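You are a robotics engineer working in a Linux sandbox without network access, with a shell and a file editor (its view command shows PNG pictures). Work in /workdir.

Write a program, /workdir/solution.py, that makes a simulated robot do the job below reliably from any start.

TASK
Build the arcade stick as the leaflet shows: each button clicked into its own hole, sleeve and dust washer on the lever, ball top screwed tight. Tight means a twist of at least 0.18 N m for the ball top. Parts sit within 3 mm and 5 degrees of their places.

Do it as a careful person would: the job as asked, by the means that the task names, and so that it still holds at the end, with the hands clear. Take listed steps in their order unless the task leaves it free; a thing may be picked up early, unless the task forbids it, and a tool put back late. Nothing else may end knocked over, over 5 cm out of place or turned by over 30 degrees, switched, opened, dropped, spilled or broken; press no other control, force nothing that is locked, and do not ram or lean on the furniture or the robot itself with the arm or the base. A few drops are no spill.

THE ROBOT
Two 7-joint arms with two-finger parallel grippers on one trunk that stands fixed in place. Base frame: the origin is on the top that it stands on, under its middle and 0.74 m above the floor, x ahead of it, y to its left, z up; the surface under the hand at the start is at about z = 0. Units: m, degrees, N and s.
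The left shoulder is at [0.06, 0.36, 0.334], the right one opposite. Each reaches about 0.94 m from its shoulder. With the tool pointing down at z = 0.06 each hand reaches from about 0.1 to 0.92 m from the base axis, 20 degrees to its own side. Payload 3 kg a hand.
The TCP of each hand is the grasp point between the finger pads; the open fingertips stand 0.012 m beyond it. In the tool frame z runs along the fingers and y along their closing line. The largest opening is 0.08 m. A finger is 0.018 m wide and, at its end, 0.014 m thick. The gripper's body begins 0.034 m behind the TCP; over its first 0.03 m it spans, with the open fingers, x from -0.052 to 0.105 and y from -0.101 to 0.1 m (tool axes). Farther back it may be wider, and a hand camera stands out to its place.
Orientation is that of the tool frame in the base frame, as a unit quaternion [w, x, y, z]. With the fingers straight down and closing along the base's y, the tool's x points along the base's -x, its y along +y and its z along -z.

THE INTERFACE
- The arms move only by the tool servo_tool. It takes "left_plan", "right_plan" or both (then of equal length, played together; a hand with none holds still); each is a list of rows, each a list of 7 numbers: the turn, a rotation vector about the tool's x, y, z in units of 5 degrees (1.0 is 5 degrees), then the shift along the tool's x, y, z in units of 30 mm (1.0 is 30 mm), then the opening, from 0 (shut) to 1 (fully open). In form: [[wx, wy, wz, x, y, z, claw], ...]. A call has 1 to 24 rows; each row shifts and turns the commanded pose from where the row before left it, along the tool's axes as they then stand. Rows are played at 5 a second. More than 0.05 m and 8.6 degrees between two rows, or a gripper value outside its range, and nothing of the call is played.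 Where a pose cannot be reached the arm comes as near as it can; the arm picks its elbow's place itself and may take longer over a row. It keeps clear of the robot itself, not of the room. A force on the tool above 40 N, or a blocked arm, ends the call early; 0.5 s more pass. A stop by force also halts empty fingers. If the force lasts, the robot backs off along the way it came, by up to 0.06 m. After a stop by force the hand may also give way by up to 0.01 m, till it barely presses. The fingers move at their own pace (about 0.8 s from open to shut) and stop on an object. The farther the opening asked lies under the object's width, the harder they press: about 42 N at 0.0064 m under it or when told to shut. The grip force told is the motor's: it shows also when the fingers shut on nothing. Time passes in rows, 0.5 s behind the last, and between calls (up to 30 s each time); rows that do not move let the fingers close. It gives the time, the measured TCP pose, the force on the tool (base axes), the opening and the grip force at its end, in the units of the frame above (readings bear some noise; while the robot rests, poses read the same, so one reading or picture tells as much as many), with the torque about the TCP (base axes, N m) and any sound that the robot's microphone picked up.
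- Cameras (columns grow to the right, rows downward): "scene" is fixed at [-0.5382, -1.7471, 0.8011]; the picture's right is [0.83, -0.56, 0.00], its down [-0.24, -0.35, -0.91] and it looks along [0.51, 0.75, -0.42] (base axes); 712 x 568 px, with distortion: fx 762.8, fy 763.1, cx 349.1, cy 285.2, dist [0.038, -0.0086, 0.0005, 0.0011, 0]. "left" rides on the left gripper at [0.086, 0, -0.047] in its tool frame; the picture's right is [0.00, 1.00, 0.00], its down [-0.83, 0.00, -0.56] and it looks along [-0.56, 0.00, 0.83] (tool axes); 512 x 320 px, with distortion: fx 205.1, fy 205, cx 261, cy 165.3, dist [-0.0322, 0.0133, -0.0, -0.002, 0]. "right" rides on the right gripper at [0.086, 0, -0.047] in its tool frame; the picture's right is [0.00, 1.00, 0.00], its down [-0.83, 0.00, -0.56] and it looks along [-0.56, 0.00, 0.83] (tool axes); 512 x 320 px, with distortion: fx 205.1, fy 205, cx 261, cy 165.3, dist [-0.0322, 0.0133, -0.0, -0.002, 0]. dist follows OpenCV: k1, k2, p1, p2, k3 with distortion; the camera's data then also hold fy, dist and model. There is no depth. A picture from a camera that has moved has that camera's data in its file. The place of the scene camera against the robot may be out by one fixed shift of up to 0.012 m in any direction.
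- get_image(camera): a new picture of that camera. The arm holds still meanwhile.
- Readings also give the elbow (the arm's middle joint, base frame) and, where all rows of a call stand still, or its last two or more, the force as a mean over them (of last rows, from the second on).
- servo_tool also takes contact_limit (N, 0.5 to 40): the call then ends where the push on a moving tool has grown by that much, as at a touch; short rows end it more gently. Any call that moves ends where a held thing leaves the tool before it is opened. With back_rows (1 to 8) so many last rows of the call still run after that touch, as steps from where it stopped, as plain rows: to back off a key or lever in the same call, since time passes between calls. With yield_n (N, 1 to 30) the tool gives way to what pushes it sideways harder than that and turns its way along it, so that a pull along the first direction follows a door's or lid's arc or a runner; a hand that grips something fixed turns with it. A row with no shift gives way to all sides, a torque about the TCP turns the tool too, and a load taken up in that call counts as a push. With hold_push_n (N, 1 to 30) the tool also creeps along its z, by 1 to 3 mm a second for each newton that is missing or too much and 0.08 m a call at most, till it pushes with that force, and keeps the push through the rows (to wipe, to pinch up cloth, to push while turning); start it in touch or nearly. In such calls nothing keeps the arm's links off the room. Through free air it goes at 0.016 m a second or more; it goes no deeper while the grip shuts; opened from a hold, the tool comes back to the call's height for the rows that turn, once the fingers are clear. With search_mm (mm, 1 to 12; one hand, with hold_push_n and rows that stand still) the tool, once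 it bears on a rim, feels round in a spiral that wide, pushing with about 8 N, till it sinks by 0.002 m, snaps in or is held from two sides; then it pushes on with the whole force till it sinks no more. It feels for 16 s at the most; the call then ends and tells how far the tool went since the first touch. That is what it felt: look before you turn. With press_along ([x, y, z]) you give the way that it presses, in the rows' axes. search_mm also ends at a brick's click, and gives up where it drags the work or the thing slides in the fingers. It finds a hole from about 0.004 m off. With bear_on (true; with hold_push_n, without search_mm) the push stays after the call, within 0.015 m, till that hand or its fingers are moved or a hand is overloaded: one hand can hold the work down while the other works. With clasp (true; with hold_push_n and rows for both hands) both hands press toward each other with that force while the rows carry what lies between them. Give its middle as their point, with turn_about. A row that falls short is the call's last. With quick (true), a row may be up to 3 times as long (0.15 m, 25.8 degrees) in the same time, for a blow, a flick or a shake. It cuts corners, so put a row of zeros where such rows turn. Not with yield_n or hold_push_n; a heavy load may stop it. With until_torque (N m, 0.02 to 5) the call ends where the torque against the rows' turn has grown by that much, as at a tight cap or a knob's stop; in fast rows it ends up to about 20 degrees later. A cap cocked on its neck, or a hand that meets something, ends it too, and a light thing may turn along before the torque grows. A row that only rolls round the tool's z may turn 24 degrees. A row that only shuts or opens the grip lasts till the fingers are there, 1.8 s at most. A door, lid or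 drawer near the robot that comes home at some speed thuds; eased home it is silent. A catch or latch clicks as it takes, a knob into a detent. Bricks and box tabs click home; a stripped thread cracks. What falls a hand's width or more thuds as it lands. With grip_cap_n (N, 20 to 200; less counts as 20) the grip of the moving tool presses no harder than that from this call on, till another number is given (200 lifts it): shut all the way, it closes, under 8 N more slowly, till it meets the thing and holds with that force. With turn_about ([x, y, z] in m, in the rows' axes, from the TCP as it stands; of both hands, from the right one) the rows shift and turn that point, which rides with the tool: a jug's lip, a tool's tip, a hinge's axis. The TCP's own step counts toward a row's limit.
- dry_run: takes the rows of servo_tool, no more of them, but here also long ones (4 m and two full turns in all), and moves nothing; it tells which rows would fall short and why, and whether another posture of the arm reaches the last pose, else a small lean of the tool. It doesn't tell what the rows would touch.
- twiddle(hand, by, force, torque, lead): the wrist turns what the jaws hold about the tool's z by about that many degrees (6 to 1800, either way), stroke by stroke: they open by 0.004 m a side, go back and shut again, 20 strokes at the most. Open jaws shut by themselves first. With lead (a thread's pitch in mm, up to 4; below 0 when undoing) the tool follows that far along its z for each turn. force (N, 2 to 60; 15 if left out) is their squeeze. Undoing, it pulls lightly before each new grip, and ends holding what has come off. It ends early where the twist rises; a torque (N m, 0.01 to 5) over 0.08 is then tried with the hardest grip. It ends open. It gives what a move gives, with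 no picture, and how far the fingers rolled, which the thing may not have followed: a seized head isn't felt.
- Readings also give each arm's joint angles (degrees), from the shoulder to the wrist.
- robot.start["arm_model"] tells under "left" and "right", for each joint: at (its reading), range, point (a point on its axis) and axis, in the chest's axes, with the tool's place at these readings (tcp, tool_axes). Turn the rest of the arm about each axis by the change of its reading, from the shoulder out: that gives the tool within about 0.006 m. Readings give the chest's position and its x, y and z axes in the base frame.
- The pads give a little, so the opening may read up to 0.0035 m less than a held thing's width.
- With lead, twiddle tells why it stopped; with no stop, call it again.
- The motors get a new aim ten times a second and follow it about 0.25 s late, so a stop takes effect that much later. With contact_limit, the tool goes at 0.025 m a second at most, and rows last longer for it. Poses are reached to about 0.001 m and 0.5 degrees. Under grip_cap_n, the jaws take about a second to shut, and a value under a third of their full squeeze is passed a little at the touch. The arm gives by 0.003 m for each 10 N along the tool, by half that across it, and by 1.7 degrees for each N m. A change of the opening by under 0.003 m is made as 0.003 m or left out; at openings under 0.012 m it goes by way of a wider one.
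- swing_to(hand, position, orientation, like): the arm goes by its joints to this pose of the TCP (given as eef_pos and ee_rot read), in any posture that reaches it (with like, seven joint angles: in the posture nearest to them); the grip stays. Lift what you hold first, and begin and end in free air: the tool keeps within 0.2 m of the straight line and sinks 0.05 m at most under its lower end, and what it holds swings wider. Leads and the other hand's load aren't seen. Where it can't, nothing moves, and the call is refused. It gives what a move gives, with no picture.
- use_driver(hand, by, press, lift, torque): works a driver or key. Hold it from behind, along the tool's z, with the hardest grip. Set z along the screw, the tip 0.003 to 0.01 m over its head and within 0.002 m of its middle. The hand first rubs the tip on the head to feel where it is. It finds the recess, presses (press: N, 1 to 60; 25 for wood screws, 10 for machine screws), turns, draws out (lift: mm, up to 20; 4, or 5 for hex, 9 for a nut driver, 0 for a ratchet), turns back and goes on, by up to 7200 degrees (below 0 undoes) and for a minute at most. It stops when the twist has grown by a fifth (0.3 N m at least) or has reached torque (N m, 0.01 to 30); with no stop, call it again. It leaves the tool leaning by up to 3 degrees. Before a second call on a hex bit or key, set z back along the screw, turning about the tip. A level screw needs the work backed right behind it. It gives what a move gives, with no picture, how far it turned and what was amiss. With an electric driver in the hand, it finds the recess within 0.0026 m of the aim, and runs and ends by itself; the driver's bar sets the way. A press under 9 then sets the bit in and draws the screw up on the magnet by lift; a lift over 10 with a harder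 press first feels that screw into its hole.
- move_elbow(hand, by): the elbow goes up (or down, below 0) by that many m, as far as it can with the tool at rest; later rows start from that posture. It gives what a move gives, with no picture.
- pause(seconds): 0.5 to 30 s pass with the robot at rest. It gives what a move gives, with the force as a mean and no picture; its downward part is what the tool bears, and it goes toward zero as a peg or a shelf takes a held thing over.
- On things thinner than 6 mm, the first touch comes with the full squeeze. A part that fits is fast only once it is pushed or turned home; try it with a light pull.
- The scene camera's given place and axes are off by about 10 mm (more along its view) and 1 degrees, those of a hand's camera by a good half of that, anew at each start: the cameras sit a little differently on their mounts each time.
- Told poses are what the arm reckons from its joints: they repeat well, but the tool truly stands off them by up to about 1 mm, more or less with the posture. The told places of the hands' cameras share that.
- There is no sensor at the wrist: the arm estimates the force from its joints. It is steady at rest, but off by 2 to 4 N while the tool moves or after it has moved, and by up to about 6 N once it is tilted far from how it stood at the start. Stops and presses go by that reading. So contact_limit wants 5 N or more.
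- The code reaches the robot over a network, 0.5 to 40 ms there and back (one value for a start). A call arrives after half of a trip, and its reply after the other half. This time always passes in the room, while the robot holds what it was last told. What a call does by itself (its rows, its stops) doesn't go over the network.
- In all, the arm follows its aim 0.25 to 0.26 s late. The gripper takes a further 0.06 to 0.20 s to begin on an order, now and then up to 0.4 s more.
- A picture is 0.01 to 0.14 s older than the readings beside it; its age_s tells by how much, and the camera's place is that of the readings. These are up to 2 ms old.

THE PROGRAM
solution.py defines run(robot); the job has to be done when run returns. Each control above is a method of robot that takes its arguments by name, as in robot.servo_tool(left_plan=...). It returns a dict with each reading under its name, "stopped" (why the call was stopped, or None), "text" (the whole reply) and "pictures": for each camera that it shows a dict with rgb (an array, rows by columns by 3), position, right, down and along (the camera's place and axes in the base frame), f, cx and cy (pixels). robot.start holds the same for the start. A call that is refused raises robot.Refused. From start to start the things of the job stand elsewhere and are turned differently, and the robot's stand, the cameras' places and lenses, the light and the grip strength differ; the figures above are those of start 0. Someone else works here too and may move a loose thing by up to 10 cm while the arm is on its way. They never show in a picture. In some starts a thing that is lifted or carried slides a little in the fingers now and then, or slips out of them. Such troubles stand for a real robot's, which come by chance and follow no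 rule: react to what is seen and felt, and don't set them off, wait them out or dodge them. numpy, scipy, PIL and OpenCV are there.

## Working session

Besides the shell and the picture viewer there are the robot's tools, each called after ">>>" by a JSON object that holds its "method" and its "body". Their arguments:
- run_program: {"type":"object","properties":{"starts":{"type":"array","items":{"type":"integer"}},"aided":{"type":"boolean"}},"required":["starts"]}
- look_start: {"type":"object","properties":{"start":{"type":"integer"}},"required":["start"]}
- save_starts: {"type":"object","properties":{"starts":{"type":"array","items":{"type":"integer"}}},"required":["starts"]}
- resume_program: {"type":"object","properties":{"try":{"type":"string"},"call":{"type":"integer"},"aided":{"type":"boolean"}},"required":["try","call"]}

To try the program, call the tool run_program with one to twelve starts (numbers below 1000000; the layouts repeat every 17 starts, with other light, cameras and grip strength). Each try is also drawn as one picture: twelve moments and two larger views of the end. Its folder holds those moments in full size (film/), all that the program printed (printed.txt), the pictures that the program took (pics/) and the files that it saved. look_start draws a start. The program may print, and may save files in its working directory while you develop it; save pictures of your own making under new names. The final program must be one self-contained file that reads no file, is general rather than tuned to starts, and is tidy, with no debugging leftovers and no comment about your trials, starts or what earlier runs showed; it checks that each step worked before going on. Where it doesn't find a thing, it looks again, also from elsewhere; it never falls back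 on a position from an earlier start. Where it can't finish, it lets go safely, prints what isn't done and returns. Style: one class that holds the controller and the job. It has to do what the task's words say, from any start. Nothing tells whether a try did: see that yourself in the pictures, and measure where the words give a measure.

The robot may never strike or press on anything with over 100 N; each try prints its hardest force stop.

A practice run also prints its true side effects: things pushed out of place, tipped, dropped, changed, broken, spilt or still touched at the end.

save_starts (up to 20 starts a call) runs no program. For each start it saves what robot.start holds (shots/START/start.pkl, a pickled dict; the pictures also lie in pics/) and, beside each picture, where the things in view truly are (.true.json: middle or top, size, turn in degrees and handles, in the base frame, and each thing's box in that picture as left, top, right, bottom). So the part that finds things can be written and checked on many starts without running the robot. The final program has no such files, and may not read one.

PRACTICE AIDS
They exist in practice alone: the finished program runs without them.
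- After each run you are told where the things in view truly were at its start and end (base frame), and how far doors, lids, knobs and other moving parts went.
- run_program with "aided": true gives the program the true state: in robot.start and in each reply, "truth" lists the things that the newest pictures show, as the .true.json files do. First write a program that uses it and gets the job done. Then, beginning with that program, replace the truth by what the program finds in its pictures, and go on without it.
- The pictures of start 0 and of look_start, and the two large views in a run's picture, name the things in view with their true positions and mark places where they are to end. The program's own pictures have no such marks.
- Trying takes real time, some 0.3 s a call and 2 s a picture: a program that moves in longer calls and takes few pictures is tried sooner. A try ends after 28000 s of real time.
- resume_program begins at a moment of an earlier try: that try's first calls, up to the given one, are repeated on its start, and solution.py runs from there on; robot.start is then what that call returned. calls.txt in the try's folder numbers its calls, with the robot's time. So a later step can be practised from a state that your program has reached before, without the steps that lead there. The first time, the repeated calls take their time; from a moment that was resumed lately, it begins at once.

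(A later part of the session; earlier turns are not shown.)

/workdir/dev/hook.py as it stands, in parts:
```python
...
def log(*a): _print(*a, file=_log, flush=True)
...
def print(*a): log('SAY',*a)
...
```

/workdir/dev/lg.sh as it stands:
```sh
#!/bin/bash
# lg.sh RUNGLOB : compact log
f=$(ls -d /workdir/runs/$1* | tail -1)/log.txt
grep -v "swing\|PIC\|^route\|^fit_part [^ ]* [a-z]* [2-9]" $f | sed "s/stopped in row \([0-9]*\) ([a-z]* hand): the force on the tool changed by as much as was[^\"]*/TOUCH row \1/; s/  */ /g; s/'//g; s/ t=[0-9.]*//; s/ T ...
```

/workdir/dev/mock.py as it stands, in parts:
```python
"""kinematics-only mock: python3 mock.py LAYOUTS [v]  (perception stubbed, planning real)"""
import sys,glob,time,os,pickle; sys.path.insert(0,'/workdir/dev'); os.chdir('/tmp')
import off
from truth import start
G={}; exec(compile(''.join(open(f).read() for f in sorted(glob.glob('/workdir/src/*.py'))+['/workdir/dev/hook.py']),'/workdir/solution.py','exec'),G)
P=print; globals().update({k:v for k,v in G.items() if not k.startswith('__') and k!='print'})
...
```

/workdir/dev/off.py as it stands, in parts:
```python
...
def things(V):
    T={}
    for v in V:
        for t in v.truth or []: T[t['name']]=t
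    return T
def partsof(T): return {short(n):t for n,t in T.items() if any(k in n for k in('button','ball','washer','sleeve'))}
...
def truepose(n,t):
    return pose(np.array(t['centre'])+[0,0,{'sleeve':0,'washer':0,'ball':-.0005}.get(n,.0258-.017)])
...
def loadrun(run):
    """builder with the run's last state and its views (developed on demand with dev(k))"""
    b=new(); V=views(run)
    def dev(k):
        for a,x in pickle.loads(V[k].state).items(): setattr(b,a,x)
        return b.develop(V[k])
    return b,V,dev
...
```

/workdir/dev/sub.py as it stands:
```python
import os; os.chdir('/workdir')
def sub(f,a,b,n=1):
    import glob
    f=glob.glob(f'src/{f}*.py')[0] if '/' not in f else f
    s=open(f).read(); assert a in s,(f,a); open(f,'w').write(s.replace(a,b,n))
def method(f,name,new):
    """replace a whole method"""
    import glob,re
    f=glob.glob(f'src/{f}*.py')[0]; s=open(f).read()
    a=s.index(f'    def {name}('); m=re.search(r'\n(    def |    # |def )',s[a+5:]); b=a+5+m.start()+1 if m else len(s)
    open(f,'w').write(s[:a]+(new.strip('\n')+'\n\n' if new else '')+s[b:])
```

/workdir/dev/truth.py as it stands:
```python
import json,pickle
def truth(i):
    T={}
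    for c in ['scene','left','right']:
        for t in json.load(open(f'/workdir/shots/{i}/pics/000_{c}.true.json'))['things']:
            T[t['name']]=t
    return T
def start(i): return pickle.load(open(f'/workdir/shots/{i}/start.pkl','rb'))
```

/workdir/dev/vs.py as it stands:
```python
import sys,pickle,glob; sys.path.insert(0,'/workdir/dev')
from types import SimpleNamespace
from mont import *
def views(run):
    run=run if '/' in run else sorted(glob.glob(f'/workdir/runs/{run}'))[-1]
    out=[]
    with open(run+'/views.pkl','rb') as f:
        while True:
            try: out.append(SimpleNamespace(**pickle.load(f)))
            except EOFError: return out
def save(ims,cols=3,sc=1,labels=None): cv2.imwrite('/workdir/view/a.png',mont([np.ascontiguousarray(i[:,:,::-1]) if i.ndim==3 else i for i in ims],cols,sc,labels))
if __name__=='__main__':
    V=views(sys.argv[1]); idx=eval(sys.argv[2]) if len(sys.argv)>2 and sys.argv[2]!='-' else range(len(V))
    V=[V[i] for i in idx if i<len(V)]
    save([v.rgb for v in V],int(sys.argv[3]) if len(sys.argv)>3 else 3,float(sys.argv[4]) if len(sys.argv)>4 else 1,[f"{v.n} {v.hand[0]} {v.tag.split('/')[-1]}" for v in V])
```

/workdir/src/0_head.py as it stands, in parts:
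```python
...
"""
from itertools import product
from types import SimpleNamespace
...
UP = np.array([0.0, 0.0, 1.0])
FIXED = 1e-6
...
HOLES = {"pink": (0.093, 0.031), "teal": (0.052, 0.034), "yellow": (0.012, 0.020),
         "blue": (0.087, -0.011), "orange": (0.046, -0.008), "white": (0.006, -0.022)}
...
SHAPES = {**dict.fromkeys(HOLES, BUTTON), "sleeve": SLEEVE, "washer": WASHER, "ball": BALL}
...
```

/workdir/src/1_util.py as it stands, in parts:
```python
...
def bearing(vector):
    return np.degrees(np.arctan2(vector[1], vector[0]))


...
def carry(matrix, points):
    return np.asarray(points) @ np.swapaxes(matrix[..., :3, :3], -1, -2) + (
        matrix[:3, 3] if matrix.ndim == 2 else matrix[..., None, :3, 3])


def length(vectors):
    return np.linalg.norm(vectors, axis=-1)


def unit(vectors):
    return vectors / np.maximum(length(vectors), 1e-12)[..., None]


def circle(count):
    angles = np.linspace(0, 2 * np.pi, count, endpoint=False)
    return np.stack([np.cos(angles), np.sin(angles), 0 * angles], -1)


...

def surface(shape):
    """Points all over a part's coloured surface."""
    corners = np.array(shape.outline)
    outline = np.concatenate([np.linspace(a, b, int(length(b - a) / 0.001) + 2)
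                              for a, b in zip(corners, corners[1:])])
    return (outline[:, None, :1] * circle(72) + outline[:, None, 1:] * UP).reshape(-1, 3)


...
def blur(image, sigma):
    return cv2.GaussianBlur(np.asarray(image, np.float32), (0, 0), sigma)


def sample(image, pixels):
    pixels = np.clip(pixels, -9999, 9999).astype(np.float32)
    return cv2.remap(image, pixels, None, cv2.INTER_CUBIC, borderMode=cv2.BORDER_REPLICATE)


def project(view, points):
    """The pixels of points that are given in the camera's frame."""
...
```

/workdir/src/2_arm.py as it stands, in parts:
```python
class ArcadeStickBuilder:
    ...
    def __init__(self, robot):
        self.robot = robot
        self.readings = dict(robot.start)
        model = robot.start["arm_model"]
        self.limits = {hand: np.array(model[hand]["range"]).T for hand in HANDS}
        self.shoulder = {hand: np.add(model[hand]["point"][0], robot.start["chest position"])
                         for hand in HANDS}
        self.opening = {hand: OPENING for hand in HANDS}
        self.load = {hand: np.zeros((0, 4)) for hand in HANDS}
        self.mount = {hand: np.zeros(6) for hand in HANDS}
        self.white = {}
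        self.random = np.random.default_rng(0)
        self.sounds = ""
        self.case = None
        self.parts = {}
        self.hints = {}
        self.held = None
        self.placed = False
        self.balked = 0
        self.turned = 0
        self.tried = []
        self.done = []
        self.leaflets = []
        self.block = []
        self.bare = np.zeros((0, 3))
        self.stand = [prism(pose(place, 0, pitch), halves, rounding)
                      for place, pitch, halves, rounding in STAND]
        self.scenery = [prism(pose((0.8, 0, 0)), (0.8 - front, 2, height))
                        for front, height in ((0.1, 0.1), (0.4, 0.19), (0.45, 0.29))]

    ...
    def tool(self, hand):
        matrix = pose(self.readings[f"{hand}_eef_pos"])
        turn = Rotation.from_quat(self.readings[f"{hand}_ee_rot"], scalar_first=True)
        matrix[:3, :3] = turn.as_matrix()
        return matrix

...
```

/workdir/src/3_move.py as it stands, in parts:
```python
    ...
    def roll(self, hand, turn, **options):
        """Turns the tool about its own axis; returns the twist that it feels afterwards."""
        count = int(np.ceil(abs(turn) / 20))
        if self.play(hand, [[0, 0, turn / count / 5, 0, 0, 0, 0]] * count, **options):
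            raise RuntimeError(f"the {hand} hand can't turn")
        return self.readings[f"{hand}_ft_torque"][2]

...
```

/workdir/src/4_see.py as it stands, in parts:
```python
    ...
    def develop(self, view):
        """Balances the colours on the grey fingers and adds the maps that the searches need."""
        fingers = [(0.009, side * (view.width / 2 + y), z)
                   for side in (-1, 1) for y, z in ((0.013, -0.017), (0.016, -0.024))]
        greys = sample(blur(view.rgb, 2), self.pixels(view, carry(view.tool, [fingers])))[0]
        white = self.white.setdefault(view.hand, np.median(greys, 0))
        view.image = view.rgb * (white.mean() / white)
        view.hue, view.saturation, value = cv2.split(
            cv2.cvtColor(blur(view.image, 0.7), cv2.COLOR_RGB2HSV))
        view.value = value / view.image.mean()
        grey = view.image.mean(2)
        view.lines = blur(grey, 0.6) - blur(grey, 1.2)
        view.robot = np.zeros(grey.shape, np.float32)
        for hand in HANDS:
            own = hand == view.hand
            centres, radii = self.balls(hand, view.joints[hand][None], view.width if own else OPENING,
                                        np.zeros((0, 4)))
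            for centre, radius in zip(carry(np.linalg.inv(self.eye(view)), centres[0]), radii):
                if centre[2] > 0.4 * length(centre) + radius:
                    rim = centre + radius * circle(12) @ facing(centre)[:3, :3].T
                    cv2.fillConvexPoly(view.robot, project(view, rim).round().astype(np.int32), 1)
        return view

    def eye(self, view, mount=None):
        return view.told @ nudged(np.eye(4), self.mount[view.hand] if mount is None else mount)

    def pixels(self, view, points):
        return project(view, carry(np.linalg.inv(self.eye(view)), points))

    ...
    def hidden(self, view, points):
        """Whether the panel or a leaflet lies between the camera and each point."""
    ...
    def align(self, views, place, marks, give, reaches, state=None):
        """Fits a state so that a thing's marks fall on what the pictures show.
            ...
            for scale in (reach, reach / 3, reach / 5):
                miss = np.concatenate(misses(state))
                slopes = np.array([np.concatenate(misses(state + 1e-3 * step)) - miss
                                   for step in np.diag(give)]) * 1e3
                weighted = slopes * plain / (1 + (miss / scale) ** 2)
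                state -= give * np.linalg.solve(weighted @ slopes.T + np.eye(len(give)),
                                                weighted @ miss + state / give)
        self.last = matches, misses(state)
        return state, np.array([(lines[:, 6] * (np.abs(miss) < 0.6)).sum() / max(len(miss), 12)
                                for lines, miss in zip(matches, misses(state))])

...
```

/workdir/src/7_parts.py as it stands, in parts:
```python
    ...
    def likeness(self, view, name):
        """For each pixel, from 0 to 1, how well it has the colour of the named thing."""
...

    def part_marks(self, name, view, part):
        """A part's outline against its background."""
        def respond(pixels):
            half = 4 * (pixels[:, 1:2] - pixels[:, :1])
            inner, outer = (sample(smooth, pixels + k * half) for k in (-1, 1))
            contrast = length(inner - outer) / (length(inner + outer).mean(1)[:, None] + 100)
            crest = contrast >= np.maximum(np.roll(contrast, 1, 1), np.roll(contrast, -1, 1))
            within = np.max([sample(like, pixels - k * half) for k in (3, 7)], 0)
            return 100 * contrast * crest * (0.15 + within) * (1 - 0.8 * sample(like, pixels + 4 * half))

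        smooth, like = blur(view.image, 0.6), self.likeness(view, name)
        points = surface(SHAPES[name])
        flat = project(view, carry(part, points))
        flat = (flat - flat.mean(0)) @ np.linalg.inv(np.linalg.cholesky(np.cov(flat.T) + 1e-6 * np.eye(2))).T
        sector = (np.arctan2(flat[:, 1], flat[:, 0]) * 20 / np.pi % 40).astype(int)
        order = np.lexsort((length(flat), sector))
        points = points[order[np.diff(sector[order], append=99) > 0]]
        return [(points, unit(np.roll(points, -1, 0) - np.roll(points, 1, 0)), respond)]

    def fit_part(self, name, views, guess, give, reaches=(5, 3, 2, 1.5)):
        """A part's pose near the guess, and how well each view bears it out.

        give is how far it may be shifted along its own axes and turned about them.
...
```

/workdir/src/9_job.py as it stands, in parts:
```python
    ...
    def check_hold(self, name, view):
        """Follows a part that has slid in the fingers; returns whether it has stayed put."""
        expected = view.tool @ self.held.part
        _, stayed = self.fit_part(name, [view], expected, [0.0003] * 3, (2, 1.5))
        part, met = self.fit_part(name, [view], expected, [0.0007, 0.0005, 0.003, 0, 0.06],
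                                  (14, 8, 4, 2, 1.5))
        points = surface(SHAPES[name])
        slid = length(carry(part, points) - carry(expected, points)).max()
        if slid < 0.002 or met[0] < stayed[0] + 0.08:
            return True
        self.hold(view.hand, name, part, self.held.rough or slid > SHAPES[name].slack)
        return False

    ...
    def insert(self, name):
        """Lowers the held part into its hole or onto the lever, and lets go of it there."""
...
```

```bash
cd /workdir; for r in 3 4; do dev/lg.sh 022_start$r 400 | grep "hold_push_n\|heard" | sed 's/stopped: [^,]*,*/STOP/; s/stopped in row.*//' | cut -c1-130; done | head -40;  dev/lg.sh 022_start4 200 | awk '/===== ball/{f=1} f' | grep "SAY\|plan_t\|check_hold\|recog\|TOUCH\|left the\|fit_case.*NONE" | cut -c1-150 | head -60
```

```text
 #74 servo r n5 [ 0.3761 -0.5551 0.0736] w 0.0 F [-2.1 3.2 15. ] {hold_push_n: 16} {heard: snap}
 #107 servo r n5 [ 0.3817 -0.5145 0.0736] w 0.0 F [-0.7 1.9 15.9] {hold_push_n: 16} {heard: snap}
 #138 servo r n5 [ 0.3721 -0.4734 0.0737] w 0.0 F [-3. -0.7 16.2] {hold_push_n: 16} {heard: snap}
 #167 servo r n5 [ 0.3352 -0.5454 0.0856] w 0.0 F [-0.4 -0.7 14.4] {hold_push_n: 16} 
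 #168 servo r n5 [ 0.3336 -0.5458 0.0833] w 0.0 F [-10.2 -6. 20.3] {hold_push_n: 28} 
 #323 servo r n5 [ 0.3353 -0.5452 0.0738] w 0.0 F [ 0.4 2.2 17.6] {hold_push_n: 16} {heard: snap}
 #353 servo r n5 [ 0.3403 -0.5047 0.0736] w 0.0 F [ 3.4 -0.6 -0.2] {hold_push_n: 16} {STOP heard: snap, 
 #389 servo r n5 [ 0.3296 -0.4634 0.0735] w 0.0 F [-3. 2.8 15.7] {hold_push_n: 16} {heard: snap}
 #445 servo r n3 [ 0.3653 -0.3808 0.0727] w 0.0133 F [-2.7 1.2 20.7] {hold_push_n: 8, search_mm: 4} {the right tool went since the
 #471 servo l n3 [ 0.3648 -0.3831 0.0649] w 0.0343 F [0.7 1.1 1.3] {hold_push_n: 8, search_mm: 4} {STOP or is held from two sides;
 #482 servo r n5 [ 0.3653 -0.3823 0.0663] w 0.0202 F [-0.1 -0.6 10.5] {hold_push_n: 5} 
 #550 servo l n3 [ 0.3644 -0.3813 0.1042] w 0.0335 F [-6.1 9.7 3.7] {hold_push_n: 8, search_mm: 4} {STOP or is held from two sides
 #551 servo l n10 [ 0.364 -0.3815 0.103 ] w 0.0335 F [-5.4 11.6 4.3] {hold_push_n: 5} 
 #69 servo l n5 [ 0.3658 -0.201 0.0735] w 0.0 F [-3.8 4.8 15.6] {hold_push_n: 16} {heard: snap}
 #104 servo l n5 [ 0.3668 -0.1595 0.0735] w 0.0 F [-2.3 4.3 14.4] {hold_push_n: 16} {heard: snap}
 #139 servo r n5 [ 0.3492 -0.1211 0.0735] w 0.0 F [-1.9 -4.2 14.5] {hold_push_n: 16} {heard: snap}
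 #172 servo l n5 [ 0.3237 -0.1976 0.0747] w 0.0 F [-1.5 3.1 5.7] {hold_push_n: 16} 
 #173 servo l n5 [ 0.3237 -0.1977 0.0733] w 0.0 F [-7.3 14.4 29.1] {hold_push_n: 28} {heard: snap}
 #214 servo l n5 [ 0.3246 -0.1569 0.0735] w 0.0 F [-1.1 4.3 15.5] {hold_push_n: 16} {heard: snap}
 #246 servo r n5 [ 0.3074 -0.1158 0.0735] w 0.0012 F [-1. -1.4 6.2] {hold_push_n: 16} {STOP heard: snap, 
 #294 servo r n3 [ 0.3336 -0.0293 0.0645] w 0.0343 F [ 1.7 -1.2 4.4] {hold_push_n: 8, search_mm: 4} {STOP or is held from two side
 #303 servo r n5 [ 0.3333 -0.0305 0.0664] w 0.0202 F [ 1.1 -0.6 5.3] {hold_push_n: 5} 
 #443 servo r n10 [ 0.333 -0.0299 0.1069] w 0.0332 F [ 0. -1.6 4.5] {hold_push_n: 5} 
 #507 servo r n10 [ 0.3326 -0.0304 0.1082] w 0.0329 F [ 0.5 -1.3 6.3] {hold_push_n: 5} 
 #976 servo r n10 [ 0.3311 -0.0302 0.1032] w 0.0331 F [-2.4 2.5 2.8] {hold_push_n: 5} 
recognise [0.6s] ball None TRUE [0.156, 0.165, 0.017] tilt 112 yaw -66.0 z [-0.012, 0.046]
recognise [1.0s] ball None TRUE [0.156, 0.165, 0.017] tilt 112 yaw -66.0 z [-0.012, 0.046]
recognise [0.7s] ball None TRUE [0.156, 0.165, 0.017] tilt 112 yaw -66.0 z [-0.012, 0.046]
recognise [1.1s] ball None TRUE [0.156, 0.165, 0.017] tilt 112 yaw -66.0 z [-0.012, 0.046]
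recognise [1.2s] ball None TRUE [0.156, 0.165, 0.017] tilt 112 yaw -66.0 z [-0.012, 0.046]
recognise [0.9s] ball None TRUE [0.156, 0.165, 0.017] tilt 112 yaw -66.0 z [-0.012, 0.046]
recognise [1.6s] ball None TRUE [0.156, 0.165, 0.017] tilt 112 yaw -66.0 z [-0.012, 0.046]
recognise [0.6s] ball None TRUE [0.156, 0.165, 0.017] tilt 112 yaw -66.0 z [-0.012, 0.046]
recognise [0.9s] ball (([0.1537, 0.1643, 0.0165]), ([ 0., -0., 1.])) TRUE [0.156, 0.165, 0.017] tilt 112 yaw -66.0 z [-0.012, 0.046]
plan_taking [1.5s] right rough roll 0 33.2 yaw 39 tilt 54 [62. 53. 9. 83. 18. 93. 25.]
check_hold [0.0s] ball held [-0.8 -0. 4.5] slant 61 true [-1.1 -0.4 3.1] 112 w 0.0335 grip 30.8
 #415 servo r n15 [0.293 0.26 0.0208] w 0.0335 F [0.6 0.6 3.7] {contact_limit: 5} {stopped: "TOUCH row 15", stopped in row 15 (right hand): "the force
recognise [0.5s] ball (([0.2893, 0.2567, 0.0165]), ([-0., -0., 1.])) TRUE [0.29, 0.256, 0.018] tilt 38 yaw 134.0 z [-0.01, 0.045]
plan_taking [0.3s] right roll 0 0.9 yaw 86 tilt -0 [ 67. 40. 3. 102. -3. 39. -15.]
check_hold [0.1s] ball held [ 0.6 -0. 3.6] slant 0 true [ 0.6 -1.7 2.5] 38 w 0.0332 grip 30.9
check_hold [0.1s] ball held [ 0.6 -0. 3.6] slant 0 true [6.7 0.7 1.5] 37 w 0.0332 grip 31.1
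 #442 servo r n6 [ 0.3335 -0.03 0.1069] w 0.0332 F [1.4 1.6 2.7] {contact_limit: 8} {stopped: "TOUCH row 6", stopped in row 6 (right hand): "the force
SAY ball: the thread hasnt caught
 #450 servo r n17 [0.29 0.2609 0.02 ] w 0.0332 F [ 0.3 -0.5 2.3] {contact_limit: 5} {stopped: "TOUCH row 16", stopped in row 16 (right hand): "the for
recognise [0.5s] ball None TRUE [0.295, 0.254, 0.018] tilt 39 yaw 169.0 z [-0.008, 0.044]
recognise [0.5s] ball (([0.2959, 0.2553, 0.0165]), ([-0., 0., 1.])) TRUE [0.295, 0.254, 0.018] tilt 39 yaw 169.0 z [-0.008, 0.044]
plan_taking [0.3s] right roll 0 0.5 yaw -258 tilt -0 [ 66. 40. 3. 101. -3. 39. -30.]
check_hold [0.1s] ball held [ 0.4 -0. 4. ] slant 0 true [ 0.5 -0.7 3.5] 38 w 0.033 grip 31.3
fit_case [0.0s] NONE
SAY ball: the case isnt where it was
check_hold [0.1s] ball held [ 0.4 -0. 4. ] slant 0 true [-0.4 1.1 2.7] 37 w 0.0329 grip 30.8
 #506 servo r n6 [ 0.3328 -0.0308 0.1081] w 0.0329 F [1.2 1. 3. ] {contact_limit: 8} {stopped: "TOUCH row 6", stopped in row 6 (right hand): "the forc
SAY ball: the thread hasnt caught
 #516 servo r n15 [0.2902 0.2602 0.0219] w 0.0329 F [-0.6 0.5 4.1] {contact_limit: 5} {stopped: "TOUCH row 11", stopped in row 11 (right hand): "the f
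recognise [0.6s] ball (([0.3057, 0.2223, 0.0165]), ([ 0., -0., 1.])) TRUE [0.307, 0.222, 0.017] tilt 160 yaw -137.0 z [-0.007, 0.04]
plan_taking [1.5s] left rough roll 0 46.5 yaw -23 tilt 48 [ 25. 21. 2. 139. 3. 67. 2.]
check_hold [0.0s] ball held [ 0.1 -0. 4. ] slant 108 true [ 0.2 -0.3 2.8] 160 w 0.0335 grip 30.5
 #546 servo l n18 [ 0.4113 -0.3392 0.0207] w 0.0335 F [-1.1 0.2 1.9] {contact_limit: 5} {stopped: "TOUCH row 18", stopped in row 18 (left hand): "the 
recognise [1.4s] ball None TRUE [0.404, -0.341, 0.016] tilt 111 yaw 147.0 z [-0.013, 0.046]
recognise [1.5s] ball None TRUE [0.404, -0.341, 0.016] tilt 111 yaw 147.0 z [-0.013, 0.046]
recognise [0.7s] ball None TRUE [0.404, -0.341, 0.016] tilt 111 yaw 147.0 z [-0.013, 0.046]
recognise [1.9s] ball None TRUE [0.404, -0.341, 0.016] tilt 111 yaw 147.0 z [-0.013, 0.046]
recognise [0.6s] ball None TRUE [0.404, -0.341, 0.016] tilt 111 yaw 147.0 z [-0.013, 0.046]
recognise [0.6s] ball None TRUE [0.404, -0.341, 0.016] tilt 111 yaw 147.0 z [-0.013, 0.046]
recognise [1.3s] ball None TRUE [0.404, -0.341, 0.016] tilt 111 yaw 147.0 z [-0.013, 0.046]
recognise [1.8s] ball None TRUE [0.404, -0.341, 0.016] tilt 111 yaw 147.0 z [-0.013, 0.046]
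recognise [0.6s] ball None TRUE [0.404, -0.341, 0.016] tilt 111 yaw 147.0 z [-0.013, 0.046]
SAY ball: it cant be found
recognise [1.4s] ball None TRUE [0.404, -0.341, 0.016] tilt 111 yaw 147.0 z [-0.013, 0.046]
recognise [1.4s] ball None TRUE [0.404, -0.341, 0.016] tilt 111 yaw 147.0 z [-0.013, 0.046]
recognise [2.0s] ball None TRUE [0.404, -0.341, 0.016] tilt 111 yaw 147.0 z [-0.013, 0.046]
recognise [0.6s] ball None TRUE [0.404, -0.341, 0.016] tilt 111 yaw 147.0 z [-0.013, 0.046]
recognise [0.7s] ball None TRUE [0.404, -0.341, 0.016] tilt 111 yaw 147.0 z [-0.013, 0.046]
recognise [0.7s] ball None TRUE [0.404, -0.341, 0.016] tilt 111 yaw 147.0 z [-0.013, 0.046]
recognise [1.7s] ball None TRUE [0.404, -0.341, 0.016] tilt 111 yaw 147.0 z [-0.013, 0.046]
recognise [0.7s] ball None TRUE [0.404, -0.341, 0.016] tilt 111 yaw 147.0 z [-0.013, 0.046]
recognise [1.1s] ball None TRUE [0.404, -0.341, 0.016] tilt 111 yaw 147.0 z [-0.013, 0.046]
recognise [1.4s] ball None TRUE [0.404, -0.341, 0.016] tilt 111 yaw 147.0 z [-0.013, 0.046]
recognise [1.9s] ball (([ 0.4054, -0.3401, 0.0165]), ([-0., -0., 1.])) TRUE [0.404, -0.341, 0.016] tilt 111 yaw 147.0 z [-0.013, 0.046]
plan_taking [1.8s] right rough roll 0 38.0 yaw -103 tilt 18 [ -3. 6. 7. 161. 65. 18. 44.]
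check_hold [0.1s] ball held [-0.6 0. 5.4] slant 95 true [-0.8 0.2 4.4] 112 w 0.0332 grip 30.4
 #758 servo r n15 [0.2905 0.26 0.0218] w 0.0332 F [ 1.7 -0.1 3.9] {contact_limit: 5} {stopped: "TOUCH row 15", stopped in row 15 (right hand): "the fo
recognise [0.8s] ball None TRUE [0.292, 0.259, 0.017] tilt 93 yaw 57.0 z [-0.009, 0.043]
recognise [1.1s] ball None TRUE [0.292, 0.259, 0.017] tilt 93 yaw 57.0 z [-0.009, 0.043]
recognise [1.0s] ball None TRUE [0.292, 0.259, 0.017] tilt 93 yaw 57.0 z [-0.009, 0.043]
```

```bash
cd /workdir
cat > dev/data.py <<'E'
"""collects (kind,name,views,state,truth) samples from runs"""
from off import *
import re
def samples(runs):
    for run in runs:
        b,V,dev=loadrun(run); L=open(glob.glob(f'/workdir/runs/{run}')[0]+'/log.txt').read()
        marks=[(int(p),n) for n,p in re.findall(r'===== (\w+) call \d+ pic (\d+)',L)]
        k=0
        while k<len(V):
            n=([n for p,n in marks if p<=k] or [None])[-1]; tag=V[k].tag.split('/')[-1]; ks=[k]
            kind=None
            if tag=='locate' and k+1<len(V) and V[k+1].tag==V[k].tag and V[k+1].hand==V[k].hand: ks=[k,k+1]; kind='locate'
            elif tag in('take','insert'): kind='held' if pickle.loads(V[k].state)['held'] is not None else 'take'
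            elif tag in('hover','press','screw','advance'): kind='seat'
            k+=len(ks)
            t=n and partsof(things([V[j] for j in ks])).get(n)
            if kind and t: yield SimpleNamespace(run=run,kind=kind,name=n,ks=ks,b=b,get=lambda ks=ks,dev=dev:[dev(j) for j in ks],t=t,raw=[V[j] for j in ks])
def marked(b,n,v,F,size=300):
    b.align([v],lambda s,_:np.linalg.inv(b.eye(v))@F,lambda v,p:b.part_marks(n,v,p),np.array([FIXED]),(3,))
    L,m=b.last[0][0],b.last[1][0]; u=b.pixels(v,carry(F,L[:,:3])); w=b.pixels(v,carry(F,surface(SHAPES[n])))
    c=(w.max(0)+w.min(0))/2; half=abs(w-c).max()*1.3+2; k=size/2/half
    im=cv2.warpAffine(np.clip(v.image*1.3,0,255).astype(np.uint8),np.array([[k,0,size/2-k*c[0]],[0,k,size/2-k*c[1]]]),(size,size),flags=cv2.INTER_CUBIC)
    for p,l,e in zip(u,L,m):
        a=tuple(((p-c)*k+size/2).round().astype(int)); cv2.circle(im,a,1,(0,255,0) if l[6] else (0,0,255),-1)
        if l[6]: cv2.line(im,a,tuple(((p-e*l[3:5]-c)*k+size/2).round().astype(int)),(255,255,0))
    return im
def sheet(T,cols=5):
    T=T+[0*T[0]]*(-len(T)%cols); cv2.imwrite('/workdir/view/a.png',np.vstack([np.hstack(T[k:k+cols]) for k in range(0,len(T),cols)])[...,::-1])
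E
cat > dev/t_tmp.py <<'E'
from data import *
T=[]
for s in samples(['022_start4']):
    if s.kind=='locate' and s.name=='ball' and len(T)<10:
        F=truepose('ball',s.t); V=s.get()
        if max(length(s.b.eye(v)[:3,3]-F[:3,3]) for v in V)>.27 or s.ks[0]%3==0: continue
        G,met=s.b.fit_part('ball',V,F,[.003,.003,.0005]); print(s.ks,(G-F)[:3,3]*1e3,met)
        T+=[marked(s.b,'ball',v,G) for v in V]
for s in samples(['022_start3']):
    if s.kind=='held' and s.name in('blue','white','sleeve','washer') and len(T)<20:
        v,=s.get(); F=v.tool@s.b.held.part; G,met=s.b.fit_part(s.name,[v],F,[.001,.001,.001,.01,.01]); T+=[marked(s.b,s.name,v,G)]; print(s.name,met)
sheet(T)
E
cd dev; python3 t_tmp.py
```

```text
[65, 66] [-1.53 -1.12 -0.03] [0.35 0.47]
[67, 68] [-1.74 -0.94 -0.29] [0.25 0.45]
[79, 80] [-2.3  -0.49 -0.11] [0.45 0.45]
[95, 96] [-2.23 -0.17 -0.12] [0.45 0.7 ]
[100, 101] [-0.99  0.76 -0.18] [0.68 0.23]
blue [0.68]
blue [0.68]
white [0.84]
white [0.55]
sleeve [0.62]
sleeve [0.96]
sleeve [0.6]
washer [0.52]
washer [0.96]
```

View /workdir/view/a.png

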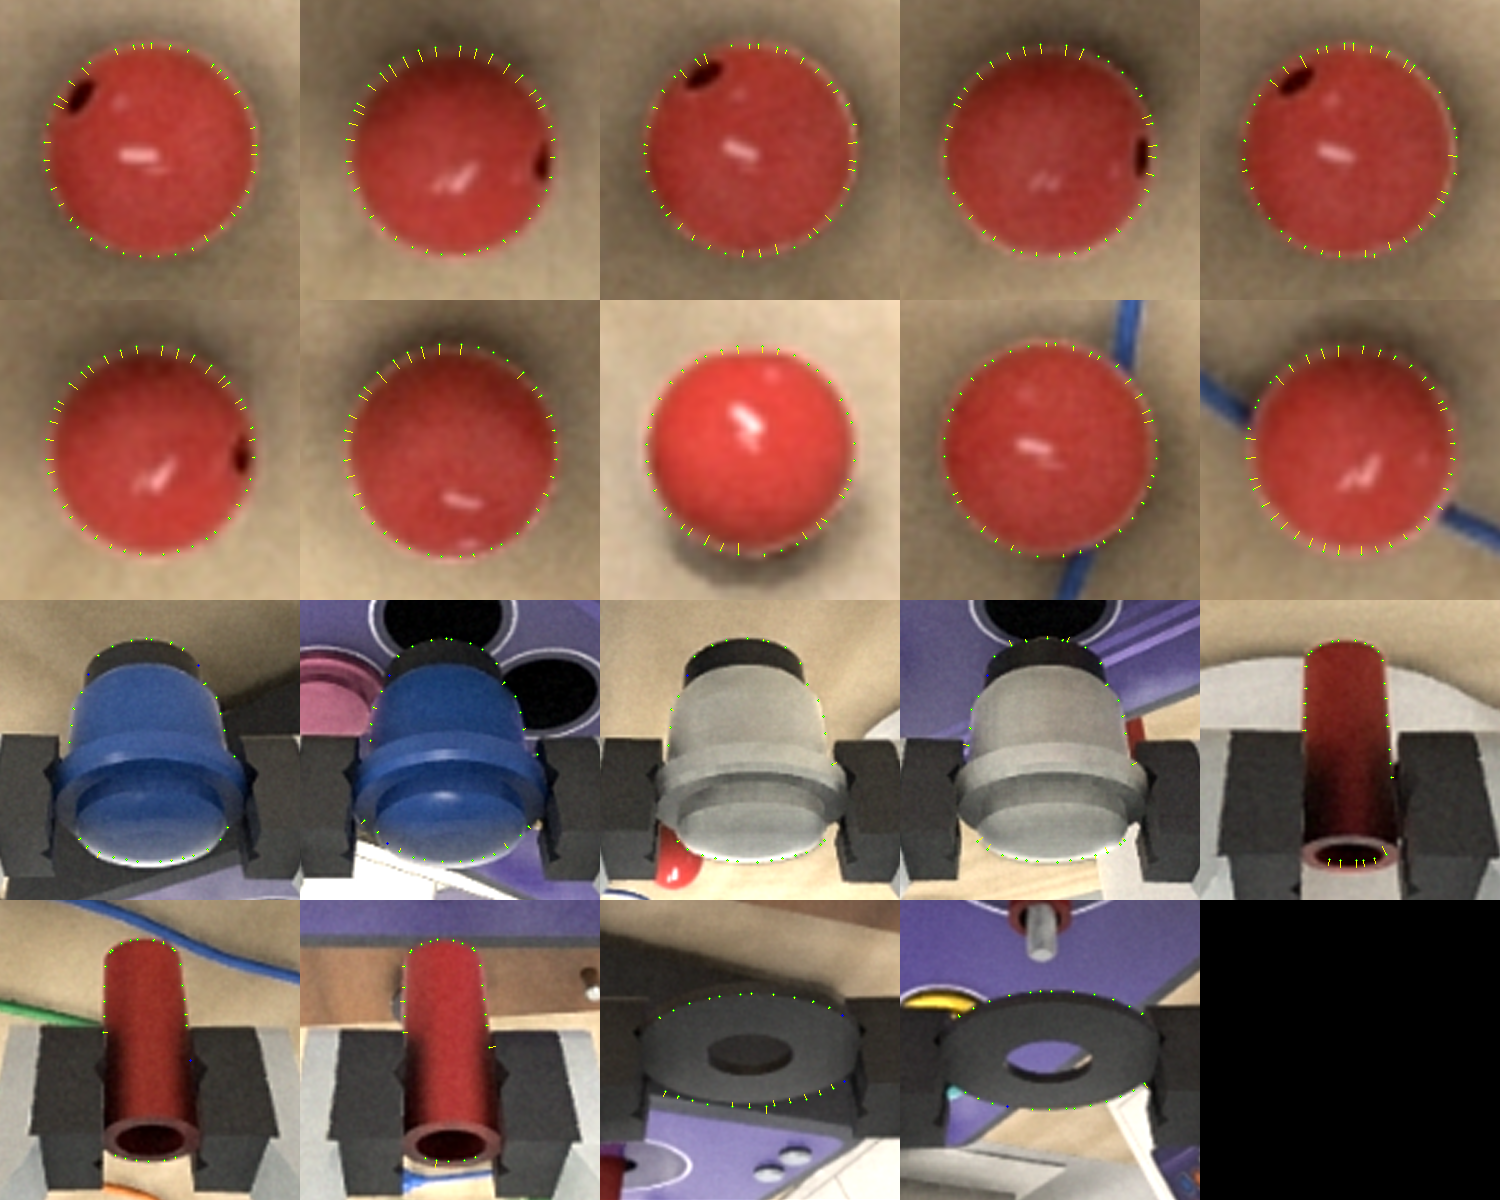

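```bash
cd /workdir; python3 - <<'E'
import sys; sys.path.insert(0,'/workdir/dev')
from sub import *
sub('4','(lines[:, 6] * (np.abs(miss) < 0.6)).sum()','(lines[:, 6] / (1 + (miss / 0.4 / reach) ** 4)).sum()')
sub('4','''        grey = view.image.mean(2)
''','''        view.like = cache(lambda name: self.likeness(view, name))
        view.smooth = blur(view.image, 0.6)
        grey = view.image.mean(2)
''')
sub('0','from itertools','from functools import cache\nfrom itertools')
import re,glob
for f in glob.glob('src/*.py'):
    s=open(f).read(); t=re.sub(r'self\.likeness\(view, ("\w+"|name)\)(?!\))',r'view.like(\1)',s); open(f,'w').write(t)
method('7','part_marks','''
    def part_marks(self, name, view, part):
        """A part's outline against its background."""
        def respond(pixels):
            half = 4 * (pixels[:, 1:2] - pixels[:, :1])
            pixels = pixels - self.bias * half
            inner, outer = (sample(view.smooth, pixels + k * half) for k in (-1, 1))
            contrast = length(inner - outer) / (length(inner + outer).mean(1)[:, None] + 100)
            crest = contrast >= np.maximum(np.roll(contrast, 1, 1), np.roll(contrast, -1, 1))
            within = np.max([sample(like, pixels - k * half) for k in (3, 7)], 0)
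            return 100 * contrast * crest * (0.15 + within) * (1 - 0.8 * sample(like, pixels + 4 * half))

        like, points = view.like(name), surface(name)
        sunk = self.hidden(view, carry(self.eye(view) @ part, points) - 0.003 * UP)
        points = points if sunk.mean() > 0.9 else points[~sunk]
        flat = project(view, carry(part, points))
        flat = (flat - flat.mean(0)) @ np.linalg.inv(np.linalg.cholesky(np.cov(flat.T) + 1e-6 * np.eye(2))).T
        sector = (np.arctan2(flat[:, 1], flat[:, 0]) * 20 / np.pi % 40).astype(int)
        order = np.argsort(sector + length(flat) / 100)
        points = points[order[np.diff(sector[order], append=99) > 0]]
        return [(points, unit(np.roll(points, -1, 0) - np.roll(points, 1, 0)), respond)]
''')
sub('1','def surface(shape):','@cache\ndef surface(name):')
sub('1','np.array(shape.outline)','np.array(SHAPES[name].outline)')
sub('9','surface(shape)','surface(name)'); sub('9','surface(SHAPES[name])','surface(name)')
sub('2','        self.white = {}\n','        self.white = {}\n        self.bias = 0.6\n')
sub('dev/data.py','surface(SHAPES[n])','surface(n)')
E
grep -n "likeness" src/*.py; cat > dev/t_held.py <<'E'
from data import *
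import collections
R=collections.defaultdict(list)
for s in samples(['019_start3','019_start4','022_start3','022_start4','022_start16']):
    if s.kind!='held': continue
    v,=s.get(); F=v.tool@s.b.held.part
    tr=carry(np.linalg.inv(v.tool),s.t['centre'])-carry(s.b.held.part,-.009*UP*(s.name in HOLES))
    for bias in (0,.5,1):
        s.b.bias=bias; t0=time.time()
        G,met=s.b.fit_part(s.name,[v],F,[.004,.0005,.004,.005,.15*(s.name!='ball')],(8,5,3,2))
        d=np.linalg.inv(v.tool)@G; sl=bearing(d[[2,0],2])-bearing(s.b.held.part[[2,0],2]); d=(d-s.b.held.part)[:3,3]*1e3
        if length(tr)>.003: print(s.run,s.name,bias,'true',tr*1e3,'fit',d,met)
        else: R['button' if s.name in HOLES else s.name,bias].append([*d,(sl+180)%360-180,met[0]])
print(time.time()-t0)
for k in sorted(R): a=np.array(R[k]); print(k,len(a),'mean',a.mean(0),'sd',a.std(0),'maxabs',abs(a).max(0)[:4],'minmet %.2f'%a[:,4].min())
E
cd dev; python3 t_held.py | grep -v "ball [01] true"
```

```text
src/4_see.py:24:        view.like = cache(lambda name: self.likeness(view, name))
src/7_parts.py:3:    def likeness(self, view, name):
019_start4 ball 0.5 true [-3.84 -0.11 -0.51] fit [-5.44 -0.3  -0.43] [0.61]
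019_start4 ball 0.5 true [-5.93  0.08 -1.58] fit [-3.21 -0.36 -1.31] [0.47]
019_start4 ball 0.5 true [-6.84 -0.1  -0.51] fit [-2.78 -0.25 -1.08] [0.48]
019_start4 ball 0.5 true [-6.84  0.11 -1.58] fit [-0.78 -0.18 -2.29] [0.27]
019_start4 ball 0.5 true [-10.03  -0.21  -1.22] fit [-2.01 -0.06 -1.81] [0.39]
019_start4 ball 0.5 true [-9.46  0.21 -0.63] fit [-2.03 -0.01 -2.07] [0.46]
019_start4 ball 0.5 true [-9.74 -0.18 -1.54] fit [-1.6   0.17 -1.74] [0.36]
019_start4 ball 0.5 true [-9.53 -0.43 -1.05] fit [-1.74 -0.12 -1.83] [0.41]
022_start3 sleeve 0 true [ 1.45  0.24 -3.39] fit [ 1.3   0.24 -3.  ] [0.9]
022_start3 sleeve 0.5 true [ 1.45  0.24 -3.39] fit [ 1.93  0.25 -3.43] [0.9]
022_start3 sleeve 1 true [ 1.45  0.24 -3.39] fit [ 2.54  0.25 -3.85] [0.81]
022_start3 ball 0.5 true [ 3.13  0.5  -4.18] fit [ 1.27 -0.76 -2.81] [0.83]
022_start4 ball 0.5 true [ 6.07  0.69 -2.12] fit [ 3.34 -0.39 -0.38] [0.59]
0.06290626525878906
('ball', 0) 19 mean [-1.6  -0.32  0.4   0.    0.74] sd [1.16 0.27 0.66 0.   0.11] maxabs [3.3 0.8 2.4 0. ] minmet 0.51
('ball', 0.5) 19 mean [-1.21 -0.32  0.23  0.    0.75] sd [1.22 0.28 0.69 0.   0.11] maxabs [2.94 0.83 2.19 0.  ] minmet 0.52
('ball', 1) 19 mean [-0.72 -0.33 -0.04  0.    0.75] sd [1.2  0.29 0.63 0.   0.1 ] maxabs [2.69 0.81 1.63 0.  ] minmet 0.50
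('button', 0) 56 mean [-0.89 -0.14  0.71 -3.61  0.7 ] sd [1.46 0.39 1.43 5.41 0.12] maxabs [ 4.75  1.1   4.51 17.79] minmet 0.42
('button', 0.5) 56 mean [-0.59 -0.15  0.62 -4.56  0.67] sd [1.57 0.37 1.52 5.6  0.13] maxabs [ 4.41  1.07  4.41 17.85] minmet 0.34
('button', 1) 56 mean [-0.18 -0.14  0.34 -4.62  0.66] sd [1.54 0.36 1.49 5.89 0.12] maxabs [ 3.75  1.    3.85 17.58] minmet 0.39
('sleeve', 0) 6 mean [ 1.25 -0.59 -0.02 -0.58  0.81] sd [0.86 0.18 0.71 2.15 0.07] maxabs [2.07 0.7  1.17 4.28] minmet 0.72
('sleeve', 0.5) 6 mean [ 1.77 -0.59 -0.34 -0.33  0.78] sd [0.9  0.18 0.69 2.66 0.07] maxabs [2.69 0.71 1.45 5.39] minmet 0.72
('sleeve', 1) 6 mean [ 2.29 -0.54 -0.66 -0.08  0.79] sd [0.96 0.17 0.68 2.85 0.05] maxabs [3.3  0.65 1.65 5.62] minmet 0.73
('washer', 0) 6 mean [ 0.45 -0.4  -0.2   0.07  0.82] sd [0.97 0.15 0.5  1.12 0.15] maxabs [1.63 0.68 0.88 2.28] minmet 0.62
('washer', 0.5) 6 mean [ 0.62 -0.39 -0.31 -0.2   0.82] sd [1.04 0.16 0.5  1.11 0.15] maxabs [1.81 0.68 0.9  1.93] minmet 0.62
('washer', 1) 6 mean [ 0.77 -0.39 -0.4  -0.46  0.82] sd [1.05 0.13 0.48 1.05 0.15] maxabs [1.84 0.6  0.91 1.96] minmet 0.62
```

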